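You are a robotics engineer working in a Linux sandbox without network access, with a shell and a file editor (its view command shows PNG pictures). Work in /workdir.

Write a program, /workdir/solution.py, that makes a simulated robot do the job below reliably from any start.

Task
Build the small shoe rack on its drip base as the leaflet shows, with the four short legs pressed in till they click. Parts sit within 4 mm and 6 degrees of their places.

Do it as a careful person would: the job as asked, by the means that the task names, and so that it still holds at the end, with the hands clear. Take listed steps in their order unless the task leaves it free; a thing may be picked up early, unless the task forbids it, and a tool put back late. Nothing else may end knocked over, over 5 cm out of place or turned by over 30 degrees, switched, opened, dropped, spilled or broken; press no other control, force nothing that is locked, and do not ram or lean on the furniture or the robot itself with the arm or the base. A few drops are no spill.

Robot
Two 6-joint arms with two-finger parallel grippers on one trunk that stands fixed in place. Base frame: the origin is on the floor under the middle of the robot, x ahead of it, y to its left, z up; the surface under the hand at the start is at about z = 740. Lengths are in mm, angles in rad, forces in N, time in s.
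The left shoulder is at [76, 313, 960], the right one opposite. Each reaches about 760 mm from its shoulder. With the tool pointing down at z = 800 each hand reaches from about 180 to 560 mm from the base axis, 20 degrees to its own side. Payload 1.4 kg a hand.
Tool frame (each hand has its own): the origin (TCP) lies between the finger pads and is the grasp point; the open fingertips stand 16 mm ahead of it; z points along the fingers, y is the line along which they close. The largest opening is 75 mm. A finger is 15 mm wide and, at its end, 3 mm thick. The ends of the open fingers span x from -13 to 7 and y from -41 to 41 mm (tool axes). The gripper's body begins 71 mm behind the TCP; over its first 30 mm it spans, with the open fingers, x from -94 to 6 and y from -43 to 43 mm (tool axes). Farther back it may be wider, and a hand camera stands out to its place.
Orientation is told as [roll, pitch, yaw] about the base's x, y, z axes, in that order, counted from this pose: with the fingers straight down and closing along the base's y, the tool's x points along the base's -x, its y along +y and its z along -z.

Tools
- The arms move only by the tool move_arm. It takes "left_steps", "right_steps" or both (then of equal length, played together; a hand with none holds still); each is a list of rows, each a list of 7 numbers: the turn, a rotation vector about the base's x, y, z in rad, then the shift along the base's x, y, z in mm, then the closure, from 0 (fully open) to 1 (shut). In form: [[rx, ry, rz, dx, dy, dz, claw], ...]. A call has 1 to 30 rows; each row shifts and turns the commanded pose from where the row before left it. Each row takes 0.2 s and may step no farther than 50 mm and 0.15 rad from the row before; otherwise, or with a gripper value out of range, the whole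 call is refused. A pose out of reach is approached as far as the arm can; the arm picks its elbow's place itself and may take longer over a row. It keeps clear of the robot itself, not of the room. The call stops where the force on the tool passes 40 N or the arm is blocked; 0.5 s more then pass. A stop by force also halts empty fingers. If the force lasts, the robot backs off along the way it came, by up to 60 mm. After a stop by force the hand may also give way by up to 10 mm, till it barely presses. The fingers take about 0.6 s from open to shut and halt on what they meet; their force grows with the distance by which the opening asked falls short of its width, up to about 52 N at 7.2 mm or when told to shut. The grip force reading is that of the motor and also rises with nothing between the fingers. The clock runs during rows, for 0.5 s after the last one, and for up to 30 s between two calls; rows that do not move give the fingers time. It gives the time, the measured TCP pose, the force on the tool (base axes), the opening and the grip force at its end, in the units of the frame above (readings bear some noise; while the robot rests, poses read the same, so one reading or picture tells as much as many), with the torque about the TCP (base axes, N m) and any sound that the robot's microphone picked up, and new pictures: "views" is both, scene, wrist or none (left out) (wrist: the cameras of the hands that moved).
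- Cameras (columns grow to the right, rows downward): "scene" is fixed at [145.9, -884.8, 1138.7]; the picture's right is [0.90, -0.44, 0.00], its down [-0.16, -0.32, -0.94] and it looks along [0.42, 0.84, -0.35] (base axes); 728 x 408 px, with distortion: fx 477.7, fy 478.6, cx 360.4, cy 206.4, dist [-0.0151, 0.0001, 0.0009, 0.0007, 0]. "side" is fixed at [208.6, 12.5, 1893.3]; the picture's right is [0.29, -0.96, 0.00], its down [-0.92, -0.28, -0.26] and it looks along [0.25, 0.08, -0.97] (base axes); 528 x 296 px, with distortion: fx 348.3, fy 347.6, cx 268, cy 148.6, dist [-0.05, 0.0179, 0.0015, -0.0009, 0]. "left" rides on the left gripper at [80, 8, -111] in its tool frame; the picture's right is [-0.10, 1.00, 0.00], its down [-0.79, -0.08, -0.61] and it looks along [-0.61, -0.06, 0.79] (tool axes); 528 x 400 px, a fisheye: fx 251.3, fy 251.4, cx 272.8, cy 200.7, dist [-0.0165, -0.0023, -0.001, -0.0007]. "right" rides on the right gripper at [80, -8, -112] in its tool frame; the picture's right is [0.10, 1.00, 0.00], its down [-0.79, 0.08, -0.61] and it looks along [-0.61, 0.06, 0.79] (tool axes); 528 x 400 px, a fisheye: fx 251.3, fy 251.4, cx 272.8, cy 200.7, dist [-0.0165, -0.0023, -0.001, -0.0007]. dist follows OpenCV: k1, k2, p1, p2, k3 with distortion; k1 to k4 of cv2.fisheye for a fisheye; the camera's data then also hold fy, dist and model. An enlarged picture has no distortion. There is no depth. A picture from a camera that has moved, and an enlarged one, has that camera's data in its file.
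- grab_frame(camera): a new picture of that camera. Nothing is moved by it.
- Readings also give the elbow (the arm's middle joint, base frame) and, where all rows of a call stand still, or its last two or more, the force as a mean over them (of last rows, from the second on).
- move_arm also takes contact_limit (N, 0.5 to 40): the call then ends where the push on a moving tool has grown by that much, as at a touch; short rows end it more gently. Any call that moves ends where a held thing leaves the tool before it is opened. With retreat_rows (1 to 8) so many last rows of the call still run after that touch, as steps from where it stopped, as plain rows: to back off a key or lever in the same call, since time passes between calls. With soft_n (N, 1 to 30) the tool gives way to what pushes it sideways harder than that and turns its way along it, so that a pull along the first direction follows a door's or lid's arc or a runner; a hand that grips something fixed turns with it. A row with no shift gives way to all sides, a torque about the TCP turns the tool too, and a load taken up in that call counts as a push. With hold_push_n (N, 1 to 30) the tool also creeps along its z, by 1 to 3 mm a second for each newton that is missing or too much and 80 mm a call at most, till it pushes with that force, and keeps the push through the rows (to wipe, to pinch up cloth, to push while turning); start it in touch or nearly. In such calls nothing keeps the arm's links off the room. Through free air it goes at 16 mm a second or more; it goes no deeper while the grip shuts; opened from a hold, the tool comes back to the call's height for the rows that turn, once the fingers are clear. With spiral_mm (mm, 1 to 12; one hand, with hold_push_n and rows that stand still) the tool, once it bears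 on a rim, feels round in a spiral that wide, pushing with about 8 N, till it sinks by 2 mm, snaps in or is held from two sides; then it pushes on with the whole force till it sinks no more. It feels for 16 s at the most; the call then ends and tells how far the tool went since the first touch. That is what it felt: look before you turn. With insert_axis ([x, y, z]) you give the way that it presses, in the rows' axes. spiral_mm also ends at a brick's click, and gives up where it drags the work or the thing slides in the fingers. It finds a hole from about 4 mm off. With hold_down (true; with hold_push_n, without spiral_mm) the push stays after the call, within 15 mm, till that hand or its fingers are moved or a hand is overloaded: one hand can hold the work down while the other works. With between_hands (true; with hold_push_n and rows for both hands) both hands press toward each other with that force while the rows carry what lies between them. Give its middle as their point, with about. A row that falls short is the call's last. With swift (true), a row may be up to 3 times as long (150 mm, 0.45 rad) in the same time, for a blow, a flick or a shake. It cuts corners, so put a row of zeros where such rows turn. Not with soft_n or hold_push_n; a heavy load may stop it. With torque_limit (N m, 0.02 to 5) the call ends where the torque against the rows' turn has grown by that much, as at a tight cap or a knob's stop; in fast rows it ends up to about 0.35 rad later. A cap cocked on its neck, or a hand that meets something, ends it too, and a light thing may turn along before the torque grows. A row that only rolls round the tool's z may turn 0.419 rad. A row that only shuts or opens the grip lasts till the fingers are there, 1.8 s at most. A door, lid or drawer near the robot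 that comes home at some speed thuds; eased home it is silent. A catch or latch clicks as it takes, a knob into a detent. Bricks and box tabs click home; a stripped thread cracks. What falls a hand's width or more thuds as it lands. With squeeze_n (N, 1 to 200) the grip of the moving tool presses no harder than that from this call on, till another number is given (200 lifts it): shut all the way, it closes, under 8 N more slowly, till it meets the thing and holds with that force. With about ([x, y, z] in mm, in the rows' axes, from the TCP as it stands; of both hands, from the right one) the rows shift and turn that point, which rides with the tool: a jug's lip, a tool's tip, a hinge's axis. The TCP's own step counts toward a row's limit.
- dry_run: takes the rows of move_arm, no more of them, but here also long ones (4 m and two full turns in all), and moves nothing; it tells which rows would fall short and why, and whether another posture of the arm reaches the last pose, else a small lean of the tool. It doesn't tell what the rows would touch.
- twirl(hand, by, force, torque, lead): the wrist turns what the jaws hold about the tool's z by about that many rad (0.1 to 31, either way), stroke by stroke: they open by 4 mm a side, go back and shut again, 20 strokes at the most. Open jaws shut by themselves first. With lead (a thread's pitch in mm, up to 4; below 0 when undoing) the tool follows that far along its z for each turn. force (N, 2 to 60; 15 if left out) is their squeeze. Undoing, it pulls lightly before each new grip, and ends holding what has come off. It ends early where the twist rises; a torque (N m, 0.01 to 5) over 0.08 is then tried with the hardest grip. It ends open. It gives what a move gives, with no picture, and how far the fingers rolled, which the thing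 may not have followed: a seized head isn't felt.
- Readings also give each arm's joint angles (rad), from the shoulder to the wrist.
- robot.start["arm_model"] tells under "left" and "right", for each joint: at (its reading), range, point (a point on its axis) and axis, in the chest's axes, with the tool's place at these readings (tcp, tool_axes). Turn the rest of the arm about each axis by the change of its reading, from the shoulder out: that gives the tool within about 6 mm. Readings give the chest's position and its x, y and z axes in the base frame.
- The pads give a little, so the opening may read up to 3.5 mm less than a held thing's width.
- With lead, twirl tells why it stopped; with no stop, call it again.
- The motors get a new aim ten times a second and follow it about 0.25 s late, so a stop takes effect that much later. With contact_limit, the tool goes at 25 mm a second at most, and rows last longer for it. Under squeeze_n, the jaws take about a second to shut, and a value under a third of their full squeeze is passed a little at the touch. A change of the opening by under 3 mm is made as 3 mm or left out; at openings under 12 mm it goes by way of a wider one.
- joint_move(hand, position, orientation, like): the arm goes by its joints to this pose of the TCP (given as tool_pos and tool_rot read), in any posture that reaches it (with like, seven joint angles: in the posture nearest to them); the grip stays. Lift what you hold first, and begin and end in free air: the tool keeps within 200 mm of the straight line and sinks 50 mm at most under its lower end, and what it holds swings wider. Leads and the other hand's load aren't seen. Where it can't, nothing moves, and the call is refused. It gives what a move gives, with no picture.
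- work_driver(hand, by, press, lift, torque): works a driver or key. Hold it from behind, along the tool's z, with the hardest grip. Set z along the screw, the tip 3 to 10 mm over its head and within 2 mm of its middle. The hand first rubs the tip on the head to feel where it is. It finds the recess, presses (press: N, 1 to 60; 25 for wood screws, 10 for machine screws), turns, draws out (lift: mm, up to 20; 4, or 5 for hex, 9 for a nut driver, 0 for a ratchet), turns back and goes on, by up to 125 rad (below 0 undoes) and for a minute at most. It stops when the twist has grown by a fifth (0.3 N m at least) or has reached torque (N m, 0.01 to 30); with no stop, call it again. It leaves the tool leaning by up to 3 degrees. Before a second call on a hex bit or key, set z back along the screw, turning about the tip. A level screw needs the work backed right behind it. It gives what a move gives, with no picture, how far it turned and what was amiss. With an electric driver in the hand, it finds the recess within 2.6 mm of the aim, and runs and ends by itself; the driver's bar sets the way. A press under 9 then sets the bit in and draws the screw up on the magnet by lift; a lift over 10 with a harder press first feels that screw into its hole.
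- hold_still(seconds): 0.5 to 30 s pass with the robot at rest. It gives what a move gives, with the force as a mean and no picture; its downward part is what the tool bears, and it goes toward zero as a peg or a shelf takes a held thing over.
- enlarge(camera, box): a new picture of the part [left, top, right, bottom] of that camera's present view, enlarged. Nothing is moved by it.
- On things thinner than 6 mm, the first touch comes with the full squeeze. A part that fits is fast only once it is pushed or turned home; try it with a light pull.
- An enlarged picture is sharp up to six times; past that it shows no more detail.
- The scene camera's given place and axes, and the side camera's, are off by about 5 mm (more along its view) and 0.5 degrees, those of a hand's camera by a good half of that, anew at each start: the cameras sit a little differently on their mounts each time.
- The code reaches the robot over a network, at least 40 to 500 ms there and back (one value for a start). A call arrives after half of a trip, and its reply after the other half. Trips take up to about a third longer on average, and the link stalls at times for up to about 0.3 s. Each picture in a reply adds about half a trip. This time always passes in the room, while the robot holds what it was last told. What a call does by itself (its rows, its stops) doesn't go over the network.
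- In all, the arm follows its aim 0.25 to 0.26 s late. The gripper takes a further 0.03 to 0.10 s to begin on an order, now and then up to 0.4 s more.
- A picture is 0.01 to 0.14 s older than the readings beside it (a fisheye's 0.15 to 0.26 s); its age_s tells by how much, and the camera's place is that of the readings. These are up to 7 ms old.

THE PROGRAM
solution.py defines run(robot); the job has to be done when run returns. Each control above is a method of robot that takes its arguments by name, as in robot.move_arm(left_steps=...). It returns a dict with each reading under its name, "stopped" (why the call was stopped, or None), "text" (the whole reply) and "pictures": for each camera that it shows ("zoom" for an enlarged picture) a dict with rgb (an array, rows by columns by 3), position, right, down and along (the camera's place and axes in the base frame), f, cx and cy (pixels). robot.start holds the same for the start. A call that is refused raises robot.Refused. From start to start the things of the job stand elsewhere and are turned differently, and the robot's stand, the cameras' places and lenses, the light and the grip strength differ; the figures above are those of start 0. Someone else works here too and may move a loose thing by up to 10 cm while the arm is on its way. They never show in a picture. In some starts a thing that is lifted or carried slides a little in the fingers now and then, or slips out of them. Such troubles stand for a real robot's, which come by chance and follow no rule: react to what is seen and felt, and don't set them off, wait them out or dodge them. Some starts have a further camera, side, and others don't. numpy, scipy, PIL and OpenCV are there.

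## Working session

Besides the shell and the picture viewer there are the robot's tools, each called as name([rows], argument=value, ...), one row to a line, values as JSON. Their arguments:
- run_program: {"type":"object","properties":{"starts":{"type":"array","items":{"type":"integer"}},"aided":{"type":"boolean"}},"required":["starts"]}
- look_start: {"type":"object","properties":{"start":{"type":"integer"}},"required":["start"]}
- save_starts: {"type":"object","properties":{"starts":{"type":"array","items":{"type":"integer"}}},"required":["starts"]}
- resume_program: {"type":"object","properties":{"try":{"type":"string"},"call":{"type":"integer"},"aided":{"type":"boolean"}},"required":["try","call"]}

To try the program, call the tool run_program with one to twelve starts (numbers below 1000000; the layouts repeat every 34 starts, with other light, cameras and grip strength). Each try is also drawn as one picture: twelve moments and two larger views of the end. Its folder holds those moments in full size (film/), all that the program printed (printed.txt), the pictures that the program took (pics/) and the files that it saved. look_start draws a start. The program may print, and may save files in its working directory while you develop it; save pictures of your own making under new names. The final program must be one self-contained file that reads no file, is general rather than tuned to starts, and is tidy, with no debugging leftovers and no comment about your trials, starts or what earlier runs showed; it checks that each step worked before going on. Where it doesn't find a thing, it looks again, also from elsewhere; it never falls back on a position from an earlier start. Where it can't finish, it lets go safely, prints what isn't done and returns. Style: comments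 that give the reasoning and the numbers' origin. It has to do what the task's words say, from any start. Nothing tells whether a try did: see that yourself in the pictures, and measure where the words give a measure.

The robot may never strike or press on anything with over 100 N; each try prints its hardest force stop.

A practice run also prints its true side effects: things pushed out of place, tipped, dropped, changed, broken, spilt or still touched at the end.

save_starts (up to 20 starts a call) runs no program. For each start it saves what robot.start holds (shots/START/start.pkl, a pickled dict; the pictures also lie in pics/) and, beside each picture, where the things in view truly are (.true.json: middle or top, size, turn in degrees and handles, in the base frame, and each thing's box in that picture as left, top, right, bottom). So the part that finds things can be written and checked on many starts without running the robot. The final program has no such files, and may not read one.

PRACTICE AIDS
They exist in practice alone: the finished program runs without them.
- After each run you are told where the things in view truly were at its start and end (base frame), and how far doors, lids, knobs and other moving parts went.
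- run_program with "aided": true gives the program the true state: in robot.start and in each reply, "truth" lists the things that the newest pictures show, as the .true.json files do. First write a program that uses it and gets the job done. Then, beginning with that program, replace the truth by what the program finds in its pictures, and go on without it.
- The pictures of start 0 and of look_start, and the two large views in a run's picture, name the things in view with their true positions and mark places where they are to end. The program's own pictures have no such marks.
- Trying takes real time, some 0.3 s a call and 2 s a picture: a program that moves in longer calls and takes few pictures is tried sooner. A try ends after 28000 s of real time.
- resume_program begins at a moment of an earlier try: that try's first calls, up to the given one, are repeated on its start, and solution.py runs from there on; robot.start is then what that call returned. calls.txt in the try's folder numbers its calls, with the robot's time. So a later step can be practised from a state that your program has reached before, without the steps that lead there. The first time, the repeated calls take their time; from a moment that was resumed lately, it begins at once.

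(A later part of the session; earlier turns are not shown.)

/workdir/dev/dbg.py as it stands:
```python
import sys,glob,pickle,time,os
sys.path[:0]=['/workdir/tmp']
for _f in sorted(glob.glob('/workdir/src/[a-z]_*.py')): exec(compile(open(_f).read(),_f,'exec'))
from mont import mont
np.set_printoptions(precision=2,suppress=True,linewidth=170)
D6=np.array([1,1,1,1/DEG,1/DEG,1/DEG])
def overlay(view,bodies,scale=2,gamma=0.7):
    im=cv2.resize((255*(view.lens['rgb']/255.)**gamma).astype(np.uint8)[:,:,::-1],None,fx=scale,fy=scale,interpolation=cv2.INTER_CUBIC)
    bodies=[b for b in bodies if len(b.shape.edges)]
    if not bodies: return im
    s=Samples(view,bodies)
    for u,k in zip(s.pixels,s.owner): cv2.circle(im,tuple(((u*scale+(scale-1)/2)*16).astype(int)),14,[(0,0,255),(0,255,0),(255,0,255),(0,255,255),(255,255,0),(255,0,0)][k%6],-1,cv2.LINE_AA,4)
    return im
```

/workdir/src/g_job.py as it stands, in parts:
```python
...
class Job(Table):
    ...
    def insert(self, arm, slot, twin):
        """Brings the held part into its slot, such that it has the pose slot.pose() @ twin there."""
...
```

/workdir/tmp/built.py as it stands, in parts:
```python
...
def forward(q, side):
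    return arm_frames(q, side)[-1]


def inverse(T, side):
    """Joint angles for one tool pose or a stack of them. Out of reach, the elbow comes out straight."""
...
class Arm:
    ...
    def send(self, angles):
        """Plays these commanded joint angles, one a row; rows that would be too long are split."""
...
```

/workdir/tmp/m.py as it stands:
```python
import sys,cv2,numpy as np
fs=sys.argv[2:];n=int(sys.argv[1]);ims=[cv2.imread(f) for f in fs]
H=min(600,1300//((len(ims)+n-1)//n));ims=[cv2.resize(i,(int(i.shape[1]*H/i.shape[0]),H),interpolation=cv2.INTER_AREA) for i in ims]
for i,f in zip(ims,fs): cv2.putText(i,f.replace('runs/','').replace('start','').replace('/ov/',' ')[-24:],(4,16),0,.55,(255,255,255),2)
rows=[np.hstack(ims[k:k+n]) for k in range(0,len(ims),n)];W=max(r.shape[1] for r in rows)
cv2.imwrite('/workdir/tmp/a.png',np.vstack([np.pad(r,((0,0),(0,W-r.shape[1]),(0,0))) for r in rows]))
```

```bash
cd /workdir && grep -nE "^==|PLACED|Trying" runs/026_start3/printed.txt | cut -c1-150 | head -90
```

```text
180:== drag cost 0.8 left [158.  73.  34.] z[-0.38 -0.32 -0.87] -> [659.   6.] 89
208:== restage bar cost 1.4 left [ 0.  0. 27.] z[ 0.    0.5  -0.87] -> [483. 425.] -75
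231:== drag cost 0.8 left [158.  73.  34.] z[-0.38 -0.32 -0.87] -> [643. -53.] 96
270:== drag cost 0.8 left [158.  73.  34.] z[-0.38 -0.32 -0.87] -> [655. -46.] 92
308:== drag cost 0.8 left [158.  73.  34.] z[-0.38 -0.32 -0.87] -> [629. -10.] 96
347:== leg cost 1.3 right [ 0.  0. 42.] z[ 0.87  0.   -0.5 ] 
357:Trying anew: something is in the right hand's way.
359:== leg cost 5.8 right [ 0.  0. 42.] z[ 0.87  0.   -0.5 ] 
367:Trying anew: something is in the right hand's way.
369:== leg cost 6.0 left [ 0.  0. 51.] z[ 0.64  0.   -0.77] HANDOVER [500.   0. 900.] z[ 0.84 -0.48 -0.26] [ 0.  0. 51.] z[ 0.87  0.   -0.5 ]
395:== leg cost 1.2 right [ 0.  0. 51.] z[ 0.87  0.   -0.5 ] 
482:== leg cost 0.9 left [ 0.  0. 42.] z[ 0.77  0.   -0.64] 
517:== leg cost 1.3 left [ 0.  0. 42.] z[ 0.87  0.   -0.5 ] 
551:== leg cost 0.8 left [ 0.  0. 42.] z[ 0.64  0.   -0.77] 
583:== bar cost 1.0 right [ 0.  0. 27.] z[ 0.   -0.64 -0.77] 
614:    * PLACED bar 0.75 [0.2 0.3 0.1] [0.2 0.3 0.8]
616:== bar cost 3.4 left [ 0.  0. 27.] z[ 0.    0.64 -0.77] 
650:    * PLACED bar 0.75 [0.4 0.3 0.5] [0.6 0.3 0.5]
652:== rod cost 0.8 right [-0. -1.  3.] z[ 0.    0.34 -0.94] 
766:Trying anew: the rod doesn't go in.
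768:== rod cost 0.3 right [-0. -1.  3.] z[ 0.    0.34 -0.94] 
788:    * PLACED rod 0.72 [0.2 0.5 0.6] [0.5 0.5 0. ]
790:== rod cost 0.8 right [-0. -1.  3.] z[ 0.    0.5  -0.87] 
832:    * PLACED rod 0.74 [0.1 0.3 0. ] [ 0.1  0.3 -0. ]
834:== rod cost 0.8 right [-0. -1.  3.] z[ 0.    0.5  -0.87] 
888:    * PLACED rod 0.79 [ 0.2 -0.1  0.3] [-0.  -0.1 -0.5]
890:== post cost 4.8 left [ 0.  0. 94.] z[ 0.64  0.   -0.77] HANDOVER [500.   0. 900.] z[ 0.84 -0.48 -0.26] [ 0.  0. 94.] z[ 0.87  0.   -0.5 ]
915:== post cost 0.6 right [ 0.  0. 94.] z[ 0.87  0.   -0.5 ] 
945:    * PLACED post 0.89 [-0.3 -0.5  0.3]
947:== post cost 0.8 left [ 0.  0. 94.] z[ 0.77  0.   -0.64] 
981:    * PLACED post 0.78 [-0.2 -0.1  0.4]
983:== post cost 1.6 left [ 0.  0. 94.] z[ 0.94  0.   -0.34] 
1014:    * PLACED post 0.91 [-0.1  0.5  1.5]
1016:== post cost 0.7 left [ 0.  0. 94.] z[ 0.64  0.   -0.77] 
1056:    * PLACED post 0.84 [-0.2 -0.5 -0.1]
1058:== bar cost 1.4 right [ 0.  0. 27.] z[ 0.   -0.77 -0.64] 
1091:    * PLACED bar 0.68 [-0.1 -0.6  1.1] [-1.  -0.6  0.6]
1093:== restage bar cost 1.7 right [ 0.  0. 27.] z[ 0.    0.5  -0.87] -> [ 458. -200.] -135
1115:== bar cost 1.1 left [ 0.  0. 27.] z[ 0.    0.77 -0.64] 
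1149:    * PLACED bar 0.72 [0.2 1.  0.5] [0.1 1.  1. ]
1151:== rod cost 0.9 right [-0. -1.  3.] z[ 0.    0.34 -0.94] 
1183:    * PLACED rod 0.82 [ 0.  -1.5 -1.5] [ 0.5 -1.5  0.4]
1185:== rod cost 2.4 right [-0. -1.  3.] z[ 0.    0.5  -0.87] 
1226:    * PLACED rod 0.83 [-0.4 -1.  -2.1] [ 0.1 -1.   0.3]
1228:== rod cost 2.4 right [-0. -1.  3.] z[ 0.    0.5  -0.87] 
1272:    * PLACED rod 0.80 [-0.6  2.1 -2.8] [-0.2  2.1 -0.2]
1274:== handle cost 6.4 left [  0. -35.  67.] z[ 0.    0.64 -0.77] HANDOVER [ 500.    0. 1060.] z[ 0.43 -0.75 -0.5 ] [  0. -35.  67.] z[ 0.    0.77 -0
1284:Trying anew: something is in the left hand's way.
1287:== handle cost 8.3 left [  0. -35.  67.] z[-0.13  0.87 -0.48] HANDOVER [ 500.    0. 1060.] z[ 0.5  -0.87 -0.  ] [  0. -35.  67.] z[ 0.    0.77 -0
1297:Trying anew: something is in the left hand's way.
1300:== handle cost 8.7 left [  0. -35.  67.] z[ 0.    0.87 -0.5 ] HANDOVER [ 500.    0. 1060.] z[ 0.48 -0.84 -0.26] [  0. -35.  67.] z[ 0.    0.77 -0
1333:== handle cost 0.9 right [  0. -35.  67.] z[ 0.    0.77 -0.64] 
1363:    * PLACED handle 0.87 [-0.9 -0.6 -0.3] [-0.1 -0.6 -2.3]
1365:== handle cost 2.9 left [ 0.  0. 67.] z[-0.13  0.87 -0.48] 
1367:Trying anew: the left arm fell short.
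1369:== handle cost 7.4 left [ 0.  0. 67.] z[-0.13  0.87 -0.48] 
1377:Trying anew: the left arm fell short.
1379:== handle cost 11.9 left [ 0.  0. 67.] z[-0.13  0.87 -0.48] 
1384:Trying anew: the handle isn't where it was.
1387:Trying anew: the left arm fell short.
1389:== handle cost 16.4 left [ 0.  0. 67.] z[-0.13  0.87 -0.48] 
1394:Trying anew: the handle isn't where it was.
1400:== handle cost 20.1 left [  0. -35.  67.] z[-0.2   0.64 -0.74] HANDOVER [ 500.    0. 1060.] z[ 0.5  -0.87 -0.  ] [  0. -35.  67.] z[-0.35  0.87 -
1410:Trying anew: the handle isn't where it was.
1416:== handle cost 22.4 left [ 0.  0. 67.] z[-0.13  0.87 -0.48] 
1429:Trying anew: the left arm fell short.
1431:== handle cost 0.7 left [ 0.  0. 67.] z[-0.13  0.87 -0.48] 
1432:Trying anew: the left arm fell short.
1434:== handle cost 0.7 left [ 0.  0. 67.] z[-0.13  0.87 -0.48] 
1453:Trying anew: the left arm fell short.
```

```bash
cd /workdir && sed -n "347,368p;395,440p" runs/026_start3/printed.txt | grep -v "find " | cut -c1-270
```

```text
== leg cost 1.3 right [ 0.  0. 42.] z[ 0.87  0.   -0.5 ] 
    [162] open r 26 -> 25.8 [-0.9 -0.5 0.1 0.3 -0.5 -0.3]
    [163] go r [463.4 187.3 800.6] err [2.3 0.4 1.3 0.4 -0.2 -0.2] q [ 0.91  1.    1.42 -0.33 -0.14 -0.06] t 347.6
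  [164] look16 x9 r[-1.9 -2.8 -4.5 -0.5 0.6 -0.1] holder:0.79[0.1 -0.6 0.0 0.0 0.0 -0.0] leg:0.66[0.1 -0.6 -0.0 0.0 0.0 -0.0] base:0.46[0.3 -1.6 0.0 0.0 0.0 0.0] 1.8s
    [165] line r [474.8 197.6 797.0] err [-0.3 1.7 0.1 -0.0 -0.1 0.3] F [-3. -3.  1.] 
    [166] shake r [474.8 197.6 797.0] err [-1.8 -0.4 -4.9 -0.2 0.4 -0.0] F [ 1. -0. -1.] ()
    [167] shake r [474.8 197.6 797.0] err [-0.9 -1.0 -3.5 -0.4 0.3 0.1] F [ 0. -0.  0.] ()
    [168] line r [488.3 210.7 790.8] err [0.7 2.3 10.1 0.7 -0.5 -0.0] F [-2. -2.  0.] 
    [169] line r [473.9 196.6 793.5] err [1.0 -0.2 2.7 0.1 -0.1 0.1] F [ 2.  3. -1.] 
Trying anew: something is in the right hand's way.
CHECKPOINT call 171 t 363.1 pics 54 cpu 80
== leg cost 5.8 right [ 0.  0. 42.] z[ 0.87  0.   -0.5 ] 
    [171] open r 26 -> 25.8 [0.0 0.0 0.0 0.0 0.0 0.0]
    [172] go r [474.8 197.6 797.0] err [1.4 -0.8 0.7 0.1 -0.1 -0.1] q [ 0.9   1.05  1.31 -0.28 -0.14 -0.05] t 365.9
  [173] look17 x1 r[-0.3 -0.2 -1.2 -0.1 0.1 -0.1] holder:0.85[0.2 0.1 0.0 0.0 0.0 -0.1] leg:0.68[0.1 0.2 -0.0 -0.0 -0.0 -0.1] base:0.56[0.3 -1.1 0.0 0.0 0.0 0.0] 1.1s
    [174] line r [474.7 197.9 797.0] err [0.5 -0.9 -0.4 0.0 -0.0 -0.2] F [-1. -0. -1.] 
    [175] line r [488.9 211.1 792.3] err [0.3 3.6 10.4 0.8 -0.5 0.1] F [-2. -2.  0.] 
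    [176] line r [475.2 197.0 796.6] err [0.8 0.5 3.6 0.1 -0.2 0.0] F [1. 2. 0.] 
Trying anew: something is in the right hand's way.
CHECKPOINT call 178 t 374.0 pics 55 cpu 82
== leg cost 1.2 right [ 0.  0. 51.] z[ 0.87  0.   -0.5 ] 
    [202] go r [722.8 -153.2 833.9] err [2.6 0.1 6.3 -0.3 -0.6 0.3] q [0.13 1.2  0.81 0.13 0.43 0.31] t 447.0
    [203] shake r [722.8 -153.2 833.9] err [-2.0 -0.7 -6.4 0.0 0.7 -0.0] F [-4. -0.  0.] ()
    [204] open l 0 -> 0.0 [-1.2 1.1 1.8 0.2 0.0 -0.2]
    [205] go l [583.1 -75.5 894.3] err [7.5 1.6 -1.4 0.2 -0.5 0.8] q [-0.68  0.96  1.02  0.21  0.26  0.13] t 457.5
  [208] look20 x3 r[1.4 0.8 2.6 0.2 0.4 -0.1] l[-0.4 -0.9 -2.4 0.3 -0.1 -0.1] base:0.39[-0.7 0.3 0.0 0.0 0.0 -0.1] held 0.87[-0.9 -0.0 1.7 0.0 0.8 -0.1] 2.5s
    * leg [-0.3  2.7 27.6] -> [ 1.7  0.2 31. ]
    [209] line r [721.1 -155.1 827.0] err [-2.1 1.2 -5.4 0.0 0.8 0.1] F [ 2.  1. -1.] 
    [210] shake r [721.1 -155.1 827.0] err [1.3 -0.8 2.3 0.1 -0.5 -0.1] F [-4. -1. -0.] ()
    [211] shake r [721.1 -155.1 827.0] err [0.6 0.9 2.8 -0.1 -0.2 0.3] F [ 3.  0. -1.] ()
    [212] shake r [721.1 -155.1 827.0] err [-3.0 0.2 -4.9 -0.0 0.6 -0.2] F [-1. -0.  0.] ()
  [214] look21 x2 r[0.2 -0.1 -0.3 -0.1 0.1 0.0] l[-1.2 0.0 0.4 -0.5 0.8 0.0] base:0.45[0.4 -0.9 0.0 0.0 0.0 0.2] held 0.89[1.0 -0.0 2.3 0.0 1.6 -0.1] 1.7s
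    * leg [ 0.7  3.5 23.1] -> [-0.8  6.  20.8]
    [215] line r [722.8 -153.9 829.0] err [3.1 0.1 7.5 0.2 -0.8 -0.0] F [-2.  0.  1.] 
    [216] shake r [722.8 -153.9 829.0] err [0.8 -2.0 0.1 -0.1 0.0 -0.2] F [-3. -1. -1.] ()
    [217] shake r [722.8 -153.9 829.0] err [0.1 1.7 1.1 0.1 0.0 0.1] F [1. 1. 0.] ()
    [218] shake r [722.8 -153.9 829.0] err [-0.4 -0.6 -1.5 0.0 -0.0 0.3] F [2. 0. 0.] ()
    [219] line r [722.8 -153.9 812.0] err [1.6 -0.4 7.7 -0.2 -0.6 -0.2] F [ 0. -0.  0.] 
    [220] shake r [722.8 -153.9 816.8] err [1.7 0.5 2.0 0.3 -0.7 -0.5] F [ 1. -1.  3.] ((0, 0, -3),)
    [221] shake r [722.8 -153.9 815.8] err [2.7 -1.8 2.0 0.2 -0.6 -0.3] F [-3. -0.  5.] ((0, 0, -5),)
    [222] shake r [722.8 -153.9 814.8] err [2.8 0.9 2.2 0.5 -1.2 -0.2] F [1. 0. 6.] ((0, 0, -7),)
  [224] look22 x2 r[0.8 -0.7 1.7 0.3 -0.2 -0.1] l[-0.3 0.2 -1.4 0.4 -0.1 -0.3] base:0.44[0.7 1.9 0.0 0.0 0.0 -0.1] held 0.89[1.4 0.0 3.1 0.0 1.7 -0.0] 1.8s
    * in [ 0.1 -7.6 17. ]
    [226] line r [727.3 -152.9 835.6] err [0.4 -0.4 -1.2 -0.0 -0.2 -0.1] F [ 1.  0. -2.] 
    [227] shake r [720.2 -153.9 835.7] err [-1.3 1.7 1.7 -0.0 0.3 -0.2] F [ 2. -0. -0.] ()
    [227] open l 0 -> 0.0 [0.0 0.0 0.0 0.0 0.0 0.0]
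    [228] go l [653.4 -10.9 918.1] err [0.4 -0.6 2.6 0.4 -0.2 -0.7] q [-0.42  0.99  0.94  0.18 -0.16  0.52] t 508.1
  [231] look23 x3 r[-0.4 0.2 -1.0 -0.2 0.2 0.1] l[-0.4 0.8 -0.4 -0.1 -0.1 -0.1] base:0.42[-0.5 -2.0 0.0 0.0 0.0 -0.1] held 0.81[-0.1 0.0 2.4 -0.0 0.9 0.0] 2.4s
    * leg [ 1.9  1.3 35.6] -> [ 3.2  2.8 36.2]
    [232] line r [721.9 -154.5 828.1] err [2.0 0.7 4.9 0.1 -0.6 -0.0] F [-4.  0.  0.] 
    [233] shake r [721.9 -154.5 828.1] err [-1.6 -1.9 -5.7 -0.2 0.6 -0.1] F [1. 0. 0.] ()
    [234] shake r [721.9 -154.5 828.1] err [2.5 0.1 1.8 0.1 -0.6 -0.0] F [ 1. -0. -0.] ()
    [235] shake r [721.9 -154.5 828.1] err [-1.8 0.8 -1.8 -0.1 0.3 0.1] F [ 2.  1. -0.] ()
    [236] line r [721.9 -154.5 811.1] err [2.5 -0.4 8.8 -0.0 -0.7 -0.1] F [-4. -0.  0.] 
    [237] shake r [721.9 -154.5 816.9] err [2.0 -0.6 2.2 0.1 -0.5 -0.3] F [-4. -1.  1.] ((0, 0, -3),)
    [238] shake r [721.9 -154.5 816.2] err [2.4 -0.7 2.1 0.6 -1.0 -0.1] F [-2. -1.  5.] ((0, 0, -5),)
    [239] shake r [721.9 -154.5 815.3] err [3.2 0.0 2.3 0.6 -1.2 -0.0] F [-4. -0.  4.] ((0, 0, -7),)
```

```bash
cd /workdir && sed -n "1274,1299p;1365,1400p" runs/026_start3/printed.txt | grep -v "find " | cut -c1-270;  python3 tmp/m.py 3 runs/026_start3/film/*1[0-2]*; ls runs/026_start3/film
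```

```text
== handle cost 6.4 left [  0. -35.  67.] z[ 0.    0.64 -0.77] HANDOVER [ 500.    0. 1060.] z[ 0.43 -0.75 -0.5 ] [  0. -35.  67.] z[ 0.    0.77 -0.64]
    [950] open l 29 -> 28.1 [-0.0 -0.1 -0.3 0.1 0.0 0.1]
    [951] go l [525.9 355.6 858.1] err [12.3 -0.5 -0.8 0.9 -5.5 2.0] q [ 0.25  0.79  1.27  0.96 -0.68 -1.49] t 2221.2
  [952] look98 x1 l[0.6 -0.2 1.3 -0.1 -0.4 0.1] holder:0.71[0.1 0.7 0.0 0.0 0.0 -0.0] handle:0.82[0.1 0.7 0.0 0.0 0.0 -0.0] base:0.75[-0.2 0.2 0.0 0.0 0.0 0.0] 0.7s
    [953] line l [530.0 340.4 845.0] err [12.3 2.6 -5.2 0.7 -5.1 1.0] F [-3. -2. -1.] 
    [954] shake l [530.0 340.4 845.0] err [12.2 1.3 -7.7 0.7 -4.6 0.6] F [-4. -1.  0.] ()
    [955] shake l [530.0 340.4 845.0] err [13.4 2.9 -8.0 0.8 -4.4 -0.0] F [0. 1. 2.] ()
    [956] line l [536.7 341.8 825.0] err [14.1 2.2 10.7 0.2 -4.1 0.4] F [-1.  0. 10.] 
    [957] line l [543.4 343.3 837.0] err [7.8 1.5 -0.1 -0.4 -2.2 0.5] F [-1.  1.  6.] 
Trying anew: something is in the left hand's way.
    [959] line l [552.1 345.7 861.0] err [7.9 0.9 -12.6 0.4 -2.0 0.3] F [ 0.  0. -0.] 
CHECKPOINT call 960 t 2237.0 pics 225 cpu 255
== handle cost 8.3 left [  0. -35.  67.] z[-0.13  0.87 -0.48] HANDOVER [ 500.    0. 1060.] z[ 0.5  -0.87 -0.  ] [  0. -35.  67.] z[ 0.    0.77 -0.64]
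    [960] open l 29 -> 28.1 [0.0 0.0 0.0 0.0 0.0 0.0]
    [961] go l [573.9 401.6 840.0] err [9.9 3.8 -2.1 0.9 -3.2 1.8] q [ 0.42  1.07  0.97  1.04 -1.04 -1.82] t 2241.6
  [962] look99 x1 l[0.2 -0.7 0.3 -0.0 -0.1 0.2] holder:0.63[-0.1 -0.2 0.0 0.0 0.0 -0.1] handle:0.81[-0.1 -0.3 0.0 0.0 0.1 -0.1] base:0.74[0.0 0.3 0.0 0.0 0.0 -0.0] 0.8s
    [963] line l [574.2 401.4 840.1] err [8.3 5.9 -5.8 1.1 -3.6 1.2] F [-2. -2. -0.] 
    [964] shake l [574.2 401.4 840.1] err [7.4 4.2 -11.9 1.2 -3.3 0.7] F [ 1. -1. -2.] ()
    [965] shake l [574.2 401.4 840.1] err [6.8 2.8 -17.8 1.1 -2.6 -0.1] F [1. 0. 1.] ()
    [966] line l [587.0 380.2 817.6] err [13.4 18.1 2.2 2.3 -4.4 1.3] F [2. 4. 2.] 
    [967] line l [581.0 404.2 822.3] err [10.0 5.1 -0.1 1.8 -3.2 -0.0] F [-5. -3.  1.] 
Trying anew: something is in the left hand's way.
    [969] line l [602.3 412.9 848.4] err [8.4 3.9 -3.8 1.4 -3.2 0.0] F [-0. -0. -1.] 
CHECKPOINT call 970 t 2258.2 pics 226 cpu 257
== handle cost 2.9 left [ 0.  0. 67.] z[-0.13  0.87 -0.48] 
    [1022] open l 29 -> 28.1 [0.5 -1.5 -3.4 -0.2 -0.3 -0.2]
Trying anew: the left arm fell short.
CHECKPOINT call 1027 t 2392.4 pics 236 cpu 267
== handle cost 7.4 left [ 0.  0. 67.] z[-0.13  0.87 -0.48] 
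    [1027] open l 29 -> 28.1 [0.0 0.0 0.0 0.0 0.0 0.0]
    [1029] go l [590.9 367.6 843.9] err [13.4 -10.1 -10.1 -5.1 2.0 -0.8] q [ 0.33  1.34  0.49  1.35 -1.1  -1.78] t 2401.1
  [1030] look105 x1 l[-0.2 -0.9 -0.4 -0.1 -0.2 0.2] holder:0.65[0.3 1.1 0.0 0.0 0.0 -0.2] handle:0.43[0.2 1.0 0.0 -0.0 -0.2 -0.2] base:0.67[0.0 0.1 0.0 0.0 0.0 -0.0] 0.8s
    [1031] line l [590.7 368.7 843.9] err [20.9 -9.6 4.3 -5.1 0.2 -0.5] F [ 0. -1.  1.] 
    [1032] shake l [590.7 368.7 843.9] err [19.2 -6.4 -3.8 -5.4 0.7 -0.2] F [-2. -1.  1.] ()
    [1033] shake l [590.7 368.7 843.9] err [21.7 0.9 5.5 -3.0 -0.9 -0.3] F [ 2.  2. -0.] ()
Trying anew: the left arm fell short.
CHECKPOINT call 1037 t 2413.8 pics 237 cpu 269
== handle cost 11.9 left [ 0.  0. 67.] z[-0.13  0.87 -0.48] 
    [1037] open l 29 -> 28.1 [0.0 0.0 0.0 0.0 0.0 0.0]
    [1038] go l [590.7 368.7 843.9] err [-6.2 -3.2 -10.8 -0.6 1.6 0.3] q [ 0.35  1.12  0.89  1.13 -1.03 -1.78] t 2418.1
  [1039] look106 x1 l[-0.1 -0.3 -0.8 0.1 0.1 0.1] holder:0.69[0.0 -0.6 0.0 0.0 0.0 -0.0] handle:0.33[0.0 -0.6 -0.0 -0.0 0.2 0.0] base:0.66[0.1 0.0 0.0 0.0 0.0 -0.0] 0.6s
Trying anew: the handle isn't where it was.
    [1041] line l [582.5 364.1 853.2] err [-7.9 -3.2 -9.9 -0.5 1.4 -0.0] F [-0.  1. -1.] 
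    [1043] open l 0 -> 0.0 [0.9 0.6 3.2 0.1 -0.4 -0.0]
Trying anew: the left arm fell short.
CHECKPOINT call 1047 t 2434.0 pics 238 cpu 272
== handle cost 16.4 left [ 0.  0. 67.] z[-0.13  0.87 -0.48] 
    [1048] open l 29 -> 28.1 [-0.4 0.1 -1.0 -0.1 0.1 0.0]
    [1049] go l [604.1 334.9 847.4] err [-2.0 -1.2 -3.5 -0.3 0.9 0.3] q [ 0.28  1.07  0.93  0.99 -1.03 -1.63] t 2442.0
  [1050] look107 x1 l[-0.0 -0.2 0.4 -0.2 -0.1 0.0] holder:0.54[1.0 0.3 0.0 0.0 0.0 -0.6] handle:0.32[1.0 -0.0 0.0 0.0 -0.0 -0.6] base:0.68[0.0 0.1 0.0 0.0 0.0 -0.0] 0.7s
Trying anew: the handle isn't where it was.
    [1053] open l 0 -> 0.0 [-0.8 -0.5 -1.2 -0.1 0.2 -0.0]
    [1054] go l [499.6 213.4 1035.6] err [-19.8 0.6 -13.5 -0.0 -5.0 5.1] q [-0.03  0.29  1.44  0.86 -0.42  0.23] t 2452.2
  [1055] scout108 l [-0.6 -0.1 -0.6 0.3 -0.2 0.3] known ['base', 'leaflet', 'holder', 'rest'] cpu 275
CHECKPOINT call 1055 t 2452.2 pics 240 cpu 275
== handle cost 20.1 left [  0. -35.  67.] z[-0.2   0.64 -0.74] HANDOVER [ 500.    0. 1060.] z[ 0.5  -0.87 -0.  ] [  0. -35.  67.] z[-0.35  0.87 -0.35]
00_0s.png
01_75s.png
02_138s.png
03_228s.png
04_359s.png
05_574s.png
06_930s.png
07_1151s.png
08_1421s.png
09_1752s.png
10_2159s.png
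11_2617s.png
```

```bash
cd /workdir && sed -n "1255,1276p" runs/026_start3/printed.txt | grep -v "find " | cut -c1-200; grep -n "go l" runs/026_start3/printed.txt | tail -32 | cut -c1-160; cat > solution.py <<'E'
import sys;sys.path.insert(0,'/workdir/dev')
from wrap import *
def run(robot):
    np.set_printoptions(precision=3,suppress=True,linewidth=200)
    arm=Arm(robot,'left')
    for q in ([0.25,0.79,1.27,0.96,-0.68,-1.49],[0.25,0.79,1.27,1.05,-0.72,-1.49],[0.42,1.07,0.97,1.1,-1.04,-1.82],[0.42,1.07,0.97,1.2,-1.1,-1.82]):
        v=way(arm.command,forward(np.array(q),'left'));r=robot.dry_run(left_steps=[[*v[3:],*v[:3],0]]);print(q,r['text'])
    q0=arm.q.copy();up=q0+[0,-0.4,0,0,0,0];arm.send(list(np.linspace(q0,up,6)))
    for q in ([0.25,0.29,1.27,0.96,-0.68,-1.49],[0.25,0.29,1.27,1.05,-0.72,-1.49],[0.42,0.57,0.97,1.1,-1.04,-1.82],[0.42,0.57,0.97,1.2,-1.1,-1.82]):
        q=np.array(q);st=inverse(arm.command,'left')
        arm.send(list(np.linspace(st,q,12))+list(q+arm.SHAKE*(arm.FRICTION+arm.SLACK)))
        print(q,'read-cmd',arm.q-q,'cart',way(forward(q,'left'),forward(arm.q,'left'))[:3].round(1),np.round(arm.reply['left_joint angles'],3),[l for l in arm.reply['text'].split('\n') if not l.startswith(('time','left','right','chest'))])
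E
```

```text
  [934] look96 x2 r[0.2 -0.2 -0.0 0.0 -0.0 -0.0] l[-0.1 0.1 -1.1 -0.1 0.2 -0.1] bar:-1.00[0.1 -0.1 -0.0 -0.0 -0.0 0.0] bar:0.69[-0.4 -0.1 0.0 -0.1 -0.4 -0.1] base:0.65[0.1 -0.0 0.0 0.0 0.0 0.0] held 0
    * rod [-0.1 -5.8 35.9] [ 0.4 -6.3 19.7] -> [-0.1 -6.1 35.4] [ 0.8 -6.5 19.9]
    [935] line r [591.0 -21.3 980.0] err [-0.2 -0.8 -0.5 -0.2 0.0 -0.1] F [-1. -2. -1.] 
    [936] shake r [591.0 -21.3 980.0] err [-1.3 1.3 -1.9 -0.2 0.1 0.1] F [-2. -0. -1.] ()
    [937] shake r [591.0 -21.3 980.0] err [1.9 -1.5 1.4 0.2 -0.2 0.1] F [ 0.  1. -1.] ()
    [938] shake r [591.0 -21.3 980.0] err [-0.7 0.6 -1.3 0.1 0.1 -0.2] F [ 0.  1. -0.] ()
    [939] line r [591.0 -21.3 964.0] err [-0.6 -0.6 3.6 0.3 -0.2 -0.1] F [-0.  0.  1.] 
    [940] line r [590.1 -13.9 964.0] err [-0.5 -1.1 5.4 0.2 -0.1 0.1] F [-2. -1. -1.] 
    [941] line r [590.1 -14.4 955.9] err [0.3 -0.6 2.0 -0.1 -0.1 0.2] F [-0.  1.  0.] 
    [942] line r [590.4 -16.4 949.9] err [0.8 0.8 5.0 0.1 -0.4 0.2] F [-1.  0.  0.] 
    [943] shake r [590.4 -16.4 951.9] err [1.3 0.8 -0.5 0.2 -0.2 0.1] F [-1.  1.  1.] ((0, 0, -3),)
    * in [ 1.6  0.6 -0.8] [ 1.3  0.6 -0.1]
    [945] open r 24 -> 23.9 [-0.1 0.3 0.0 -0.1 0.1 0.0]
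    [946] line r [570.4 -38.8 976.9] err [2.9 1.5 5.6 0.5 -0.8 -0.0] F [2. 1. 1.] 
  [948] look97 x2 r[0.1 0.2 -0.6 0.1 -0.0 0.1] l[-0.3 -0.8 -1.5 0.1 0.2 -0.1] bar:-1.00[0.2 -0.2 -0.0 0.0 0.0 -0.0] bar:0.68[-0.1 0.4 -0.1 0.1 -0.0 -0.1] rod:0.80[-0.1 2.3 -1.5 0.5 0.0 -0.1] base:0.85
    * PLACED rod 0.80 [-0.6  2.1 -2.8] [-0.2  2.1 -0.2]
CHECKPOINT call 948 t 2204.4 pics 224 cpu 253
== handle cost 6.4 left [  0. -35.  67.] z[ 0.    0.64 -0.77] HANDOVER [ 500.    0. 1060.] z[ 0.43 -0.75 -0.5 ] [  0. -35.  67.] z[ 0.    0.77 -0.64]
    [950] open l 29 -> 28.1 [-0.0 -0.1 -0.3 0.1 0.0 0.1]
    [951] go l [525.9 355.6 858.1] err [12.3 -0.5 -0.8 0.9 -5.5 2.0] q [ 0.25  0.79  1.27  0.96 -0.68 -1.49] t 2221.2
772:    [525] go l [629.8 129.9 948.5] err [-1.9 3.2 3.0 1.8 -1.7 -0.6] q [-0.14  0.67  1.42  0.03 -0.43  0.64] t 1205.9
805:    [551] go l [531.6 140.1 897.7] err [3.7 6.1 -9.4 0.4 -1.5 1.0] q [-0.38  0.42  1.9  -0.05  0.11 -0.23] t 1267.4
849:    [586] go l [485.8 83.7 898.9] err [4.5 3.7 0.5 0.5 0.2 -0.8] q [-0.28  0.42  1.92 -0.03 -0.47  0.36] t 1348.4
870:    [602] go l [585.1 180.7 886.5] err [4.4 -0.5 -1.7 -2.4 1.8 -0.2] q [-0.24  0.6   1.57  0.24  0.25  0.93] t 1384.5
892:    [621] go l [642.2 404.8 912.0] err [7.1 -1.8 4.8 1.0 -1.5 0.2] q [0.14 0.87 0.96 0.59 0.1  0.13] t 1427.1
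901:    [630] go l [500.0 0.0 900.0] err [-11.3 4.8 -0.0 0.5 1.6 -4.1] q [-0.5   0.56  2.26 -0.96 -0.08  1.61] t 1449.8
919:    [646] go l [625.1 -33.0 954.5] err [6.9 -4.0 5.1 -2.2 -4.2 1.0] q [-0.5   0.86  1.04  0.21 -0.36 -0.9 ] t 1496.3
949:    [670] go l [653.6 359.8 904.0] err [8.2 0.2 -9.1 0.9 -0.2 0.1] q [ 0.1   0.79  1.27  0.2  -0.05 -0.03] t 1551.7
960:    [680] go l [680.4 153.3 938.4] err [2.1 1.5 7.9 -0.5 -0.1 0.3] q [-0.26  0.95  0.76  0.55  0.1   0.14] t 1577.2
985:    [702] go l [676.8 269.0 904.0] err [-0.7 -1.0 1.9 -1.4 0.2 -0.0] q [-0.21  0.8   1.43 -0.2   0.68  0.38] t 1630.5
993:    [709] go l [578.3 -171.7 941.5] err [3.6 1.1 9.7 0.3 -2.6 -0.1] q [-0.77  0.99  0.96 -0.07  0.13  0.07] t 1648.3
1018:    [728] go l [633.6 314.0 849.5] err [0.8 -5.7 4.0 -0.3 -0.9 0.3] q [0.   0.82 1.3  0.3  0.01 0.05] t 1694.6
1029:    [738] go l [539.2 136.2 935.0] err [-1.9 0.5 0.2 -0.2 -0.9 0.2] q [-0.33  0.46  1.55  0.42 -0.02 -0.  ] t 1717.5
1073:    [775] go l [505.3 -20.7 969.8] err [10.8 0.9 -3.7 -2.7 -1.8 -1.5] q [-0.76  0.48  1.64  0.19  0.22 -1.59] t 1809.0
1117:    [813] go l [446.3 -184.7 810.5] err [12.5 3.5 0.2 1.7 1.1 0.5] q [-0.91  1.01  1.18  0.1   0.11  0.14] t 1896.3
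1129:    [824] go l [611.6 143.4 984.2] err [-4.3 -1.3 -1.5 -0.6 0.9 -0.2] q [-0.37  0.64  1.15  0.55  0.37  0.4 ] t 1926.0
1164:    [857] go l [648.1 211.7 1030.2] err [-4.8 5.1 -2.7 -1.1 1.6 -3.2] q [-0.12  0.43  1.58  0.05  0.17  1.53] t 2005.2
1198:    [886] go l [572.1 166.4 1044.3] err [0.6 4.9 -6.3 -0.7 1.8 -1.9] q [-0.17  0.28  1.64  0.25 -0.03  1.17] t 2071.8
1244:    [925] go l [524.1 182.6 1034.1] err [3.7 1.1 -7.4 -0.9 2.1 -1.6] q [-0.17  0.15  1.77  0.33  0.03  1.17] t 2162.2
1276:    [951] go l [525.9 355.6 858.1] err [12.3 -0.5 -0.8 0.9 -5.5 2.0] q [ 0.25  0.79  1.27  0.96 -0.68 -1.49] t 2221.2
1289:    [961] go l [573.9 401.6 840.0] err [9.9 3.8 -2.1 0.9 -3.2 1.8] q [ 0.42  1.07  0.97  1.04 -1.04 -1.82] t 2241.6
1302:    [971] go l [530.0 340.2 845.0] err [15.1 6.6 4.6 1.9 -3.1 -0.3] q [ 0.33  1.    1.04  1.2  -0.99 -1.71] t 2263.2
1312:    [981] go l [500.0 0.0 1060.0] err [14.2 -0.8 -19.6 5.2 -0.0 0.7] q [-0.53  0.24  1.86 -0.17 -0.45 -1.21] t 2288.9
1337:    [998] go l [531.2 -16.8 988.6] err [-8.6 14.3 2.9 1.5 4.7 -3.5] q [-0.39  0.92  0.63  1.12 -0.45  1.08] t 2338.5
1371:    [1029] go l [590.9 367.6 843.9] err [13.4 -10.1 -10.1 -5.1 2.0 -0.8] q [ 0.33  1.34  0.49  1.35 -1.1  -1.78] t 2401.1
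1381:    [1038] go l [590.7 368.7 843.9] err [-6.2 -3.2 -10.8 -0.6 1.6 0.3] q [ 0.35  1.12  0.89  1.13 -1.03 -1.78] t 2418.1
1391:    [1049] go l [604.1 334.9 847.4] err [-2.0 -1.2 -3.5 -0.3 0.9 0.3] q [ 0.28  1.07  0.93  0.99 -1.03 -1.63] t 2442.0
1396:    [1054] go l [499.6 213.4 1035.6] err [-19.8 0.6 -13.5 -0.0 -5.0 5.1] q [-0.03  0.29  1.44  0.86 -0.42  0.23] t 2452.2
1402:    [1057] go l [588.4 378.0 848.5] err [-5.7 -2.6 -2.0 -1.4 0.5 0.1] q [ 0.28  0.92  1.09  0.93 -0.7  -1.59] t 2460.6
1412:    [1066] go l [417.0 170.8 1004.7] err [0.1 -5.4 -0.5 -0.2 0.6 3.4] q [-0.73  0.21  1.73  1.03  0.65 -1.6 ] t 2478.1
1418:    [1069] go l [581.6 372.6 847.7] err [0.6 1.1 7.1 1.6 -2.3 -1.5] q [ 0.36  1.06  0.9   1.17 -1.02 -1.87] t 2487.1
1435:    [1088] go l [612.3 145.4 1046.1] err [-20.0 13.9 2.4 0.0 -6.0 1.7] q [-0.45  0.44  1.4   0.24  0.68  0.13] t 2530.3
```

run_program(starts=[3], aided=true)

```text
start 3: the program ran to its end; ended at 25 s after 9 calls; force stops 0; side effects: none; picture: runs/028_start3/film.png
truly, at the start (base frame, mm): drip base middle [700.0, -23.0, 754.0], turned -81.0 degrees; long post middle [647.0, 401.0, 811.0], turned -76.0 degrees; long post middle [658.0, 356.0, 811.0], turned -76.0 degrees; long post middle [669.0, 311.0, 811.0], turned -76.0 degrees; long post middle [680.0, 265.0, 811.0], turned -76.0 degrees; side bar middle [454.0, 72.0, 762.0], turned 0.0 degrees; side bar middle [438.0, -122.0, 762.0], turned -180.0 degrees; shelf rod middle [525.0, -308.0, 763.0], turned -2.0 degrees; shelf rod middle [524.0, -346.0, 763.0], turned -2.0 degrees; shelf rod middle [523.0, -384.0, 763.0], turned -2.0 degrees; side bar middle [517.0, 43.0, 762.0], turned 175.0 degrees; side bar middle [500.0, -168.0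, 762.0], turned 162.0 degrees; shelf rod middle [522.0, -422.0, 763.0], turned -2.0 degrees; shelf rod middle [521.0, -460.0, 763.0], turned -2.0 degrees; shelf rod middle [520.0, -498.0, 763.0], turned -2.0 degrees; hoop handle middle [542.0, 303.0, 784.0], turned 14.0 degrees
truly, at the end (base frame, mm): drip base middle [700.0, -23.0, 754.0], turned -81.0 degrees; long post middle [647.0, 401.0, 811.0], turned -76.0 degrees; long post middle [658.0, 356.0, 811.0], turned -76.0 degrees; long post middle [669.0, 311.0, 811.0], turned -76.0 degrees; long post middle [680.0, 265.0, 811.0], turned -76.0 degrees; side bar middle [454.0, 72.0, 762.0], turned 0.0 degrees; side bar middle [438.0, -122.0, 762.0], turned -180.0 degrees; shelf rod middle [525.0, -308.0, 763.0], turned -2.0 degrees; shelf rod middle [524.0, -346.0, 763.0], turned -2.0 degrees; shelf rod middle [523.0, -384.0, 763.0], turned -2.0 degrees; side bar middle [517.0, 43.0, 762.0], turned 175.0 degrees; side bar middle [500.0, -168.0, 762.0], turned 162.0 degrees; shelf rod middle [522.0, -422.0, 763.0], turned -2.0 degrees; shelf rod middle [521.0, -460.0, 763.0], turned -2.0 degrees; shelf rod middle [520.0, -498.0, 763.0], turned -2.0 degrees; hoop handle middle [542.0, 303.0, 784.0], turned 14.0 degrees
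[0.25, 0.79, 1.27, 0.96, -0.68, -1.49] every row is in reach
[0.25, 0.79, 1.27, 1.05, -0.72, -1.49] every row is in reach
[0.42, 1.07, 0.97, 1.1, -1.04, -1.82] every row is in reach
[0.42, 1.07, 0.97, 1.2, -1.1, -1.82] every row is in reach
[ 0.25  0.29  1.27  0.96 -0.68 -1.49] read-cmd [ 0.001  0.005  0.006 -0.004  0.001  0.001] cart [ 0.6  0.7 -3.9] [-0.25   0.293  0.     1.278  0.955  0.894 -1.489] []
[ 0.25  0.29  1.27  1.05 -0.72 -1.49] read-cmd [-0.002  0.002  0.001  0.002  0.002 -0.   ] cart [-0.2 -0.5 -1.9] [-0.248  0.291  0.     1.272  1.051  0.853 -1.489] []
[ 0.42  0.57  0.97  1.1  -1.04 -1.82] read-cmd [-0.001 -0.002 -0.002  0.006  0.002 -0.003] cart [-0.7 -0.8  0.6] [-0.419  0.571  0.     0.963  1.11   0.532 -1.826] []
[ 0.42  0.57  0.97  1.2  -1.1  -1.82] read-cmd [-0.001 -0.     0.012 -0.004  0.001 -0.001] cart [-0.3 -0.3 -3.5] [-0.419  0.571  0.     0.981  1.196  0.471 -1.822] []
```

```bash
cd /workdir && grep -E "go l|!! [^h]" runs/026_start3/printed.txt | head -32 | cut -c1-160; echo; grep -E "go r" runs/026_start3/printed.txt | sed -n '1,100p' | awk 'NR%4==0' | cut -c1-160;  for s in 9 31 59; do echo $s; grep -E " go " runs/026_start$s/printed.txt | tail -6 | cut -c1-160; done
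```

```text
    [3] go l [270.4 92.2 993.7] err [-0.0 1.1 0.4 -0.2 0.3 -0.0] q [-1.26  0.14  1.88  1.26  0.68 -1.18] t 11.4
    [10] go l [340.6 207.4 993.4] err [-0.5 -0.8 -3.5 0.2 0.9 -0.1] q [ 0.22 -0.01  2.15  1.06 -0.83  1.69] t 33.6
    [14] go l [449.6 155.6 1040.4] err [-1.3 -0.1 0.3 -0.0 0.5 0.2] q [-0.02  0.31  1.49  1.11 -0.68  1.5 ] t 41.8
    [22] go l [483.7 304.4 1026.4] err [-1.2 -0.4 -0.9 0.1 0.2 -0.1] q [-0.09  0.44  1.13  1.31  0.03 -1.07] t 75.8
    [32] go l [360.5 77.8 1004.0] err [0.8 -2.0 1.0 -0.3 -0.2 0.2] q [-0.87  0.27  1.5   1.11  0.37 -0.68] t 104.4
    [37] go l [601.9 125.8 805.8] err [1.7 0.5 3.2 -0.1 -0.7 -0.0] q [-0.28  1.04  0.98  0.62 -0.18 -0.33] t 119.0
    [58] go l [517.7 69.2 808.6] err [-4.0 6.8 4.3 0.9 1.1 0.3] q [-0.39  0.98  1.05  0.95 -0.46 -1.17] t 155.6
    [69] go l [482.8 425.0 803.3] err [-1.9 1.2 0.1 0.2 -0.0 0.1] q [0.28 0.55 1.9  0.17 0.02 0.03] t 183.3
    [78] go l [594.6 148.0 797.8] err [0.2 -1.5 3.3 -0.2 -0.2 -0.4] q [-0.25  1.    1.08  0.58 -0.24 -0.42] t 204.6
    [106] go l [533.5 107.4 782.7] err [-8.3 -7.1 -2.3 0.9 1.5 0.0] q [-0.4   0.83  1.48  0.34 -0.11 -0.19] t 250.2
    [133] go l [562.4 129.4 782.7] err [6.0 -2.4 2.2 0.6 -0.8 -3.6] q [-0.3   0.93  1.28  0.45 -0.22 -0.42] t 293.9
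    [181] go l [479.8 315.6 829.0] err [-8.9 2.0 -4.8 0.5 3.4 0.0] q [ 0.03  0.36  2.15 -0.01  0.    0.01] t 390.4
    [190] go l [500.0 0.0 900.0] err [-4.6 2.9 -4.0 1.0 2.5 -2.6] q [-0.5   0.57  2.23 -0.92 -0.05  1.62] t 412.6
    [205] go l [583.1 -75.5 894.3] err [7.5 1.6 -1.4 0.2 -0.5 0.8] q [-0.68  0.96  1.02  0.21  0.26  0.13] t 457.5
    [228] go l [653.4 -10.9 918.1] err [0.4 -0.6 2.6 0.4 -0.2 -0.7] q [-0.42  0.99  0.94  0.18 -0.16  0.52] t 508.1
    [245] go l [625.2 -32.9 956.1] err [2.8 -1.3 -2.9 -2.1 -2.5 0.6] q [-0.49  0.86  1.05  0.22 -0.38 -0.9 ] t 546.9
   [258] !! stopped in row 4 (right hand): the arm was blocked; the commanded pose is now the measured one
    [262] go l [552.6 6.8 867.2] err [3.2 -0.6 -12.7 -2.6 -2.3 0.5] q [-0.51  0.69  1.74 -0.17 -0.34 -1.36] t 587.2
    [277] go l [490.0 271.4 836.0] err [7.1 1.1 -3.8 0.9 0.2 0.5] q [-0.1   0.37  2.26 -0.36  0.1   0.1 ] t 624.5
    [286] go l [681.7 152.4 824.8] err [4.7 3.7 5.3 0.1 -0.1 0.3] q [-0.26  1.05  1.04  0.18  0.11  0.13] t 646.3
    [307] go l [464.9 235.7 797.0] err [-7.4 -2.2 0.9 0.3 -0.4 -0.1] q [-0.14  0.47  2.59 -0.97 -0.1  -0.02] t 703.5
    [315] go l [578.8 -171.9 824.8] err [3.6 1.7 6.3 -0.1 -0.4 -0.0] q [-0.71  1.27  0.73  0.08 -0.17 -0.05] t 722.3
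    [336] go l [437.4 362.0 797.5] err [1.9 -2.5 -2.1 0.0 -0.6 0.2] q [ 0.18  0.36  2.37 -0.29 -0.1  -0.09] t 776.2
    [344] go l [542.1 135.1 825.7] err [0.7 3.8 3.3 0.2 0.6 -0.2] q [-0.32  0.64  1.7   0.11 -0.04 -0.01] t 792.7
    [374] go l [632.8 -12.2 909.3] err [4.3 5.3 4.0 -2.1 -2.1 0.4] q [-0.45  0.87  1.17  0.13 -0.42 -1.05] t 873.9
    [393] go l [469.1 420.2 812.1] err [2.2 1.2 -7.5 0.0 2.1 0.1] q [ 0.27  0.46  2.12 -0.1   0.02  0.03] t 916.1
    [403] go l [611.6 144.1 848.5] err [1.2 4.4 1.9 -0.7 1.3 0.1] q [-0.33  0.88  1.17  0.46  0.28  0.42] t 940.6
    [438] go l [630.2 130.5 947.8] err [-4.7 8.7 0.7 1.4 0.1 -1.5] q [-0.12  0.68  1.4   0.08 -0.46  0.63] t 1024.0
    [459] go l [633.5 210.1 849.7] err [6.2 0.5 -3.4 -2.7 1.1 0.8] q [-0.21  1.03  0.86  0.77  0.4   1.11] t 1067.2
    [482] go l [602.6 145.6 912.9] err [1.7 -0.8 -5.7 -1.5 0.9 0.6] q [-0.39  0.81  1.08  0.69  0.58  1.02] t 1114.9
    [499] go l [522.4 155.7 916.5] err [-1.4 1.5 -1.5 2.3 -3.9 0.3] q [-0.25  0.37  1.81  0.18 -0.18 -0.01] t 1151.2
    [525] go l [629.8 129.9 948.5] err [-1.9 3.2 3.0 1.8 -1.7 -0.6] q [-0.14  0.67  1.42  0.03 -0.43  0.64] t 1205.9

    [18] go r [380.7 31.9 1008.5] err [0.5 -1.5 0.1 -0.3 -0.2 0.1] q [ 1.12  0.58  1.22  1.21 -0.74  1.37] t 62.5
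    [163] go r [463.4 187.3 800.6] err [2.3 0.4 1.3 0.4 -0.2 -0.2] q [ 0.91  1.    1.42 -0.33 -0.14 -0.06] t 347.6
    [289] go r [566.9 95.3 821.6] err [6.3 2.7 6.4 1.5 -1.0 -0.2] q [ 0.68  0.98  1.52 -0.48  0.17  1.44] t 656.8
    [371] go r [648.0 -163.1 846.8] err [-2.8 -0.7 2.0 0.2 1.2 0.6] q [ 0.25  0.96  1.04  0.46 -0.09 -0.07] t 864.2
    [523] go r [668.5 -8.3 852.0] err [-1.5 0.3 -4.5 0.1 0.5 0.1] q [0.49 1.1  0.93 0.27 0.07 1.36] t 1199.4
    [584] go r [586.5 -17.2 854.1] err [0.1 -0.4 3.3 0.5 -0.3 -0.3] q [ 0.51  0.75  1.6  -0.1   0.18  1.34] t 1341.1
    [711] go r [588.0 -242.1 873.4] err [-2.1 -3.3 -4.5 0.0 0.9 0.3] q [-0.12  0.71  1.63  0.02  0.68 -0.38] t 1655.2
    [794] go r [453.0 73.9 807.0] err [0.7 1.3 2.3 0.5 -1.0 -0.5] q [0.7  0.98 1.08 0.69 0.37 0.82] t 1851.8
    [854] go r [668.3 -8.7 986.2] err [0.4 1.0 -2.0 -0.1 -0.6 0.1] q [ 0.52  0.84  1.08  0.14 -0.06  1.44] t 1995.0
    [923] go r [588.9 -19.1 987.3] err [-0.8 0.0 1.7 0.3 -1.1 -0.2] q [0.51 0.58 1.33 0.34 0.18 1.35] t 2155.3
    [1106] go r [607.3 -240.5 1029.2] err [-2.3 -1.5 -1.9 0.8 -0.4 0.6] q [-0.1   0.66  1.02  0.92  0.47 -1.56] t 2574.4
9
    [672] go r [330.9 -19.4 949.0] err [-2.0 -0.9 -3.3 -0.2 0.7 0.2] q [ 0.73 -0.07  2.22  0.21 -0.03 -1.04] t 1654.5
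    [682] go r [541.9 -132.1 1046.4] err [0.1 -0.3 -2.5 -0.5 0.5 -0.2] q [ 0.1   0.29  1.72  0.03  0.62 -0.89] t 1678.5
    [685] go l [510.8 -52.4 1044.4] err [-3.2 -1.9 -0.7 -0.0 0.3 -0.4] q [-0.79  0.55  1.14  0.5   0.28 -0.56] t 1688.6
    [700] go l [421.4 172.2 1140.8] err [-1.1 0.8 3.7 -0.3 -0.1 -0.1] q [-0.58 -0.15  1.63  0.75  0.35 -1.03] t 1712.8
    [702] go l [560.1 166.7 1092.9] err [-0.5 -1.7 -4.2 -0.1 0.4 0.1] q [-0.43  0.32  1.33  0.66  0.25 -1.5 ] t 1716.9
    [704] go l [497.1 216.5 1129.1] err [1.2 0.7 1.7 0.4 -0.2 -0.4] q [-0.22 -0.01  1.55  0.67 -0.16 -1.34] t 1721.0
31
    [769] go l [582.1 371.9 853.0] err [3.4 -0.6 0.7 -0.5 -0.8 0.3] q [-0.05  1.15  0.68  1.39  0.87  1.91] t 1836.5
    [777] go l [445.4 127.2 1045.1] err [-2.3 5.1 -1.1 -0.0 -0.2 0.4] q [-0.63  0.27  1.4   1.14  0.83  1.38] t 1855.6
    [780] go r [410.5 -14.5 1108.9] err [-3.5 3.1 -0.9 -0.2 0.5 0.2] q [ 0.56 -0.05  1.77  0.44  0.67  1.46] t 1866.8
    [798] go l [403.1 59.7 1120.6] err [-2.4 1.2 -0.9 0.5 0.5 0.1] q [-0.45  0.    1.53  0.9  -0.14  1.43] t 1901.5
    [800] go l [478.6 139.0 1101.4] err [-0.4 0.6 -1.4 -0.1 -0.6 0.4] q [-0.44  0.3   1.13  1.14 -0.01 -1.13] t 1909.0
    [802] go l [353.3 107.5 1113.4] err [-1.1 1.0 0.7 -0.6 -0.3 -0.1] q [-0.8  -0.06  1.51  1.21  0.22 -1.47] t 1913.5
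59
    [597] go l [498.4 356.2 853.0] err [0.5 -1.1 0.7 -0.2 -0.1 0.1] q [-0.17  0.62  1.71  0.64  1.03  1.71] t 1436.8
    [605] go l [428.1 -159.9 1045.6] err [1.1 1.5 9.3 -0.5 -0.3 -0.1] q [-1.06  0.67  0.91  0.61  0.69  0.78] t 1456.0
    [607] go r [407.4 -245.9 1074.3] err [1.0 0.2 -2.1 -0.2 0.3 0.1] q [-0.15  0.2   1.36  1.32  0.83  0.8 ] t 1463.1
    [627] go l [365.2 38.3 1123.9] err [-1.4 -0.1 1.8 0.1 -0.4 0.3] q [-0.49  0.25  1.09  1.23 -0.44  0.8 ] t 1496.1
    [629] go r [309.7 -126.2 1109.4] err [-2.2 -0.7 0.9 0.2 -0.1 0.0] q [ 0.33 -0.01  1.39  1.37  0.39 -0.33] t 1500.8
    [631] go l [343.3 135.6 1100.7] err [-1.3 0.3 1.9 -0.2 -0.0 0.1] q [-0.32 -0.01  1.4   1.19 -0.38  0.3 ] t 1504.9
```

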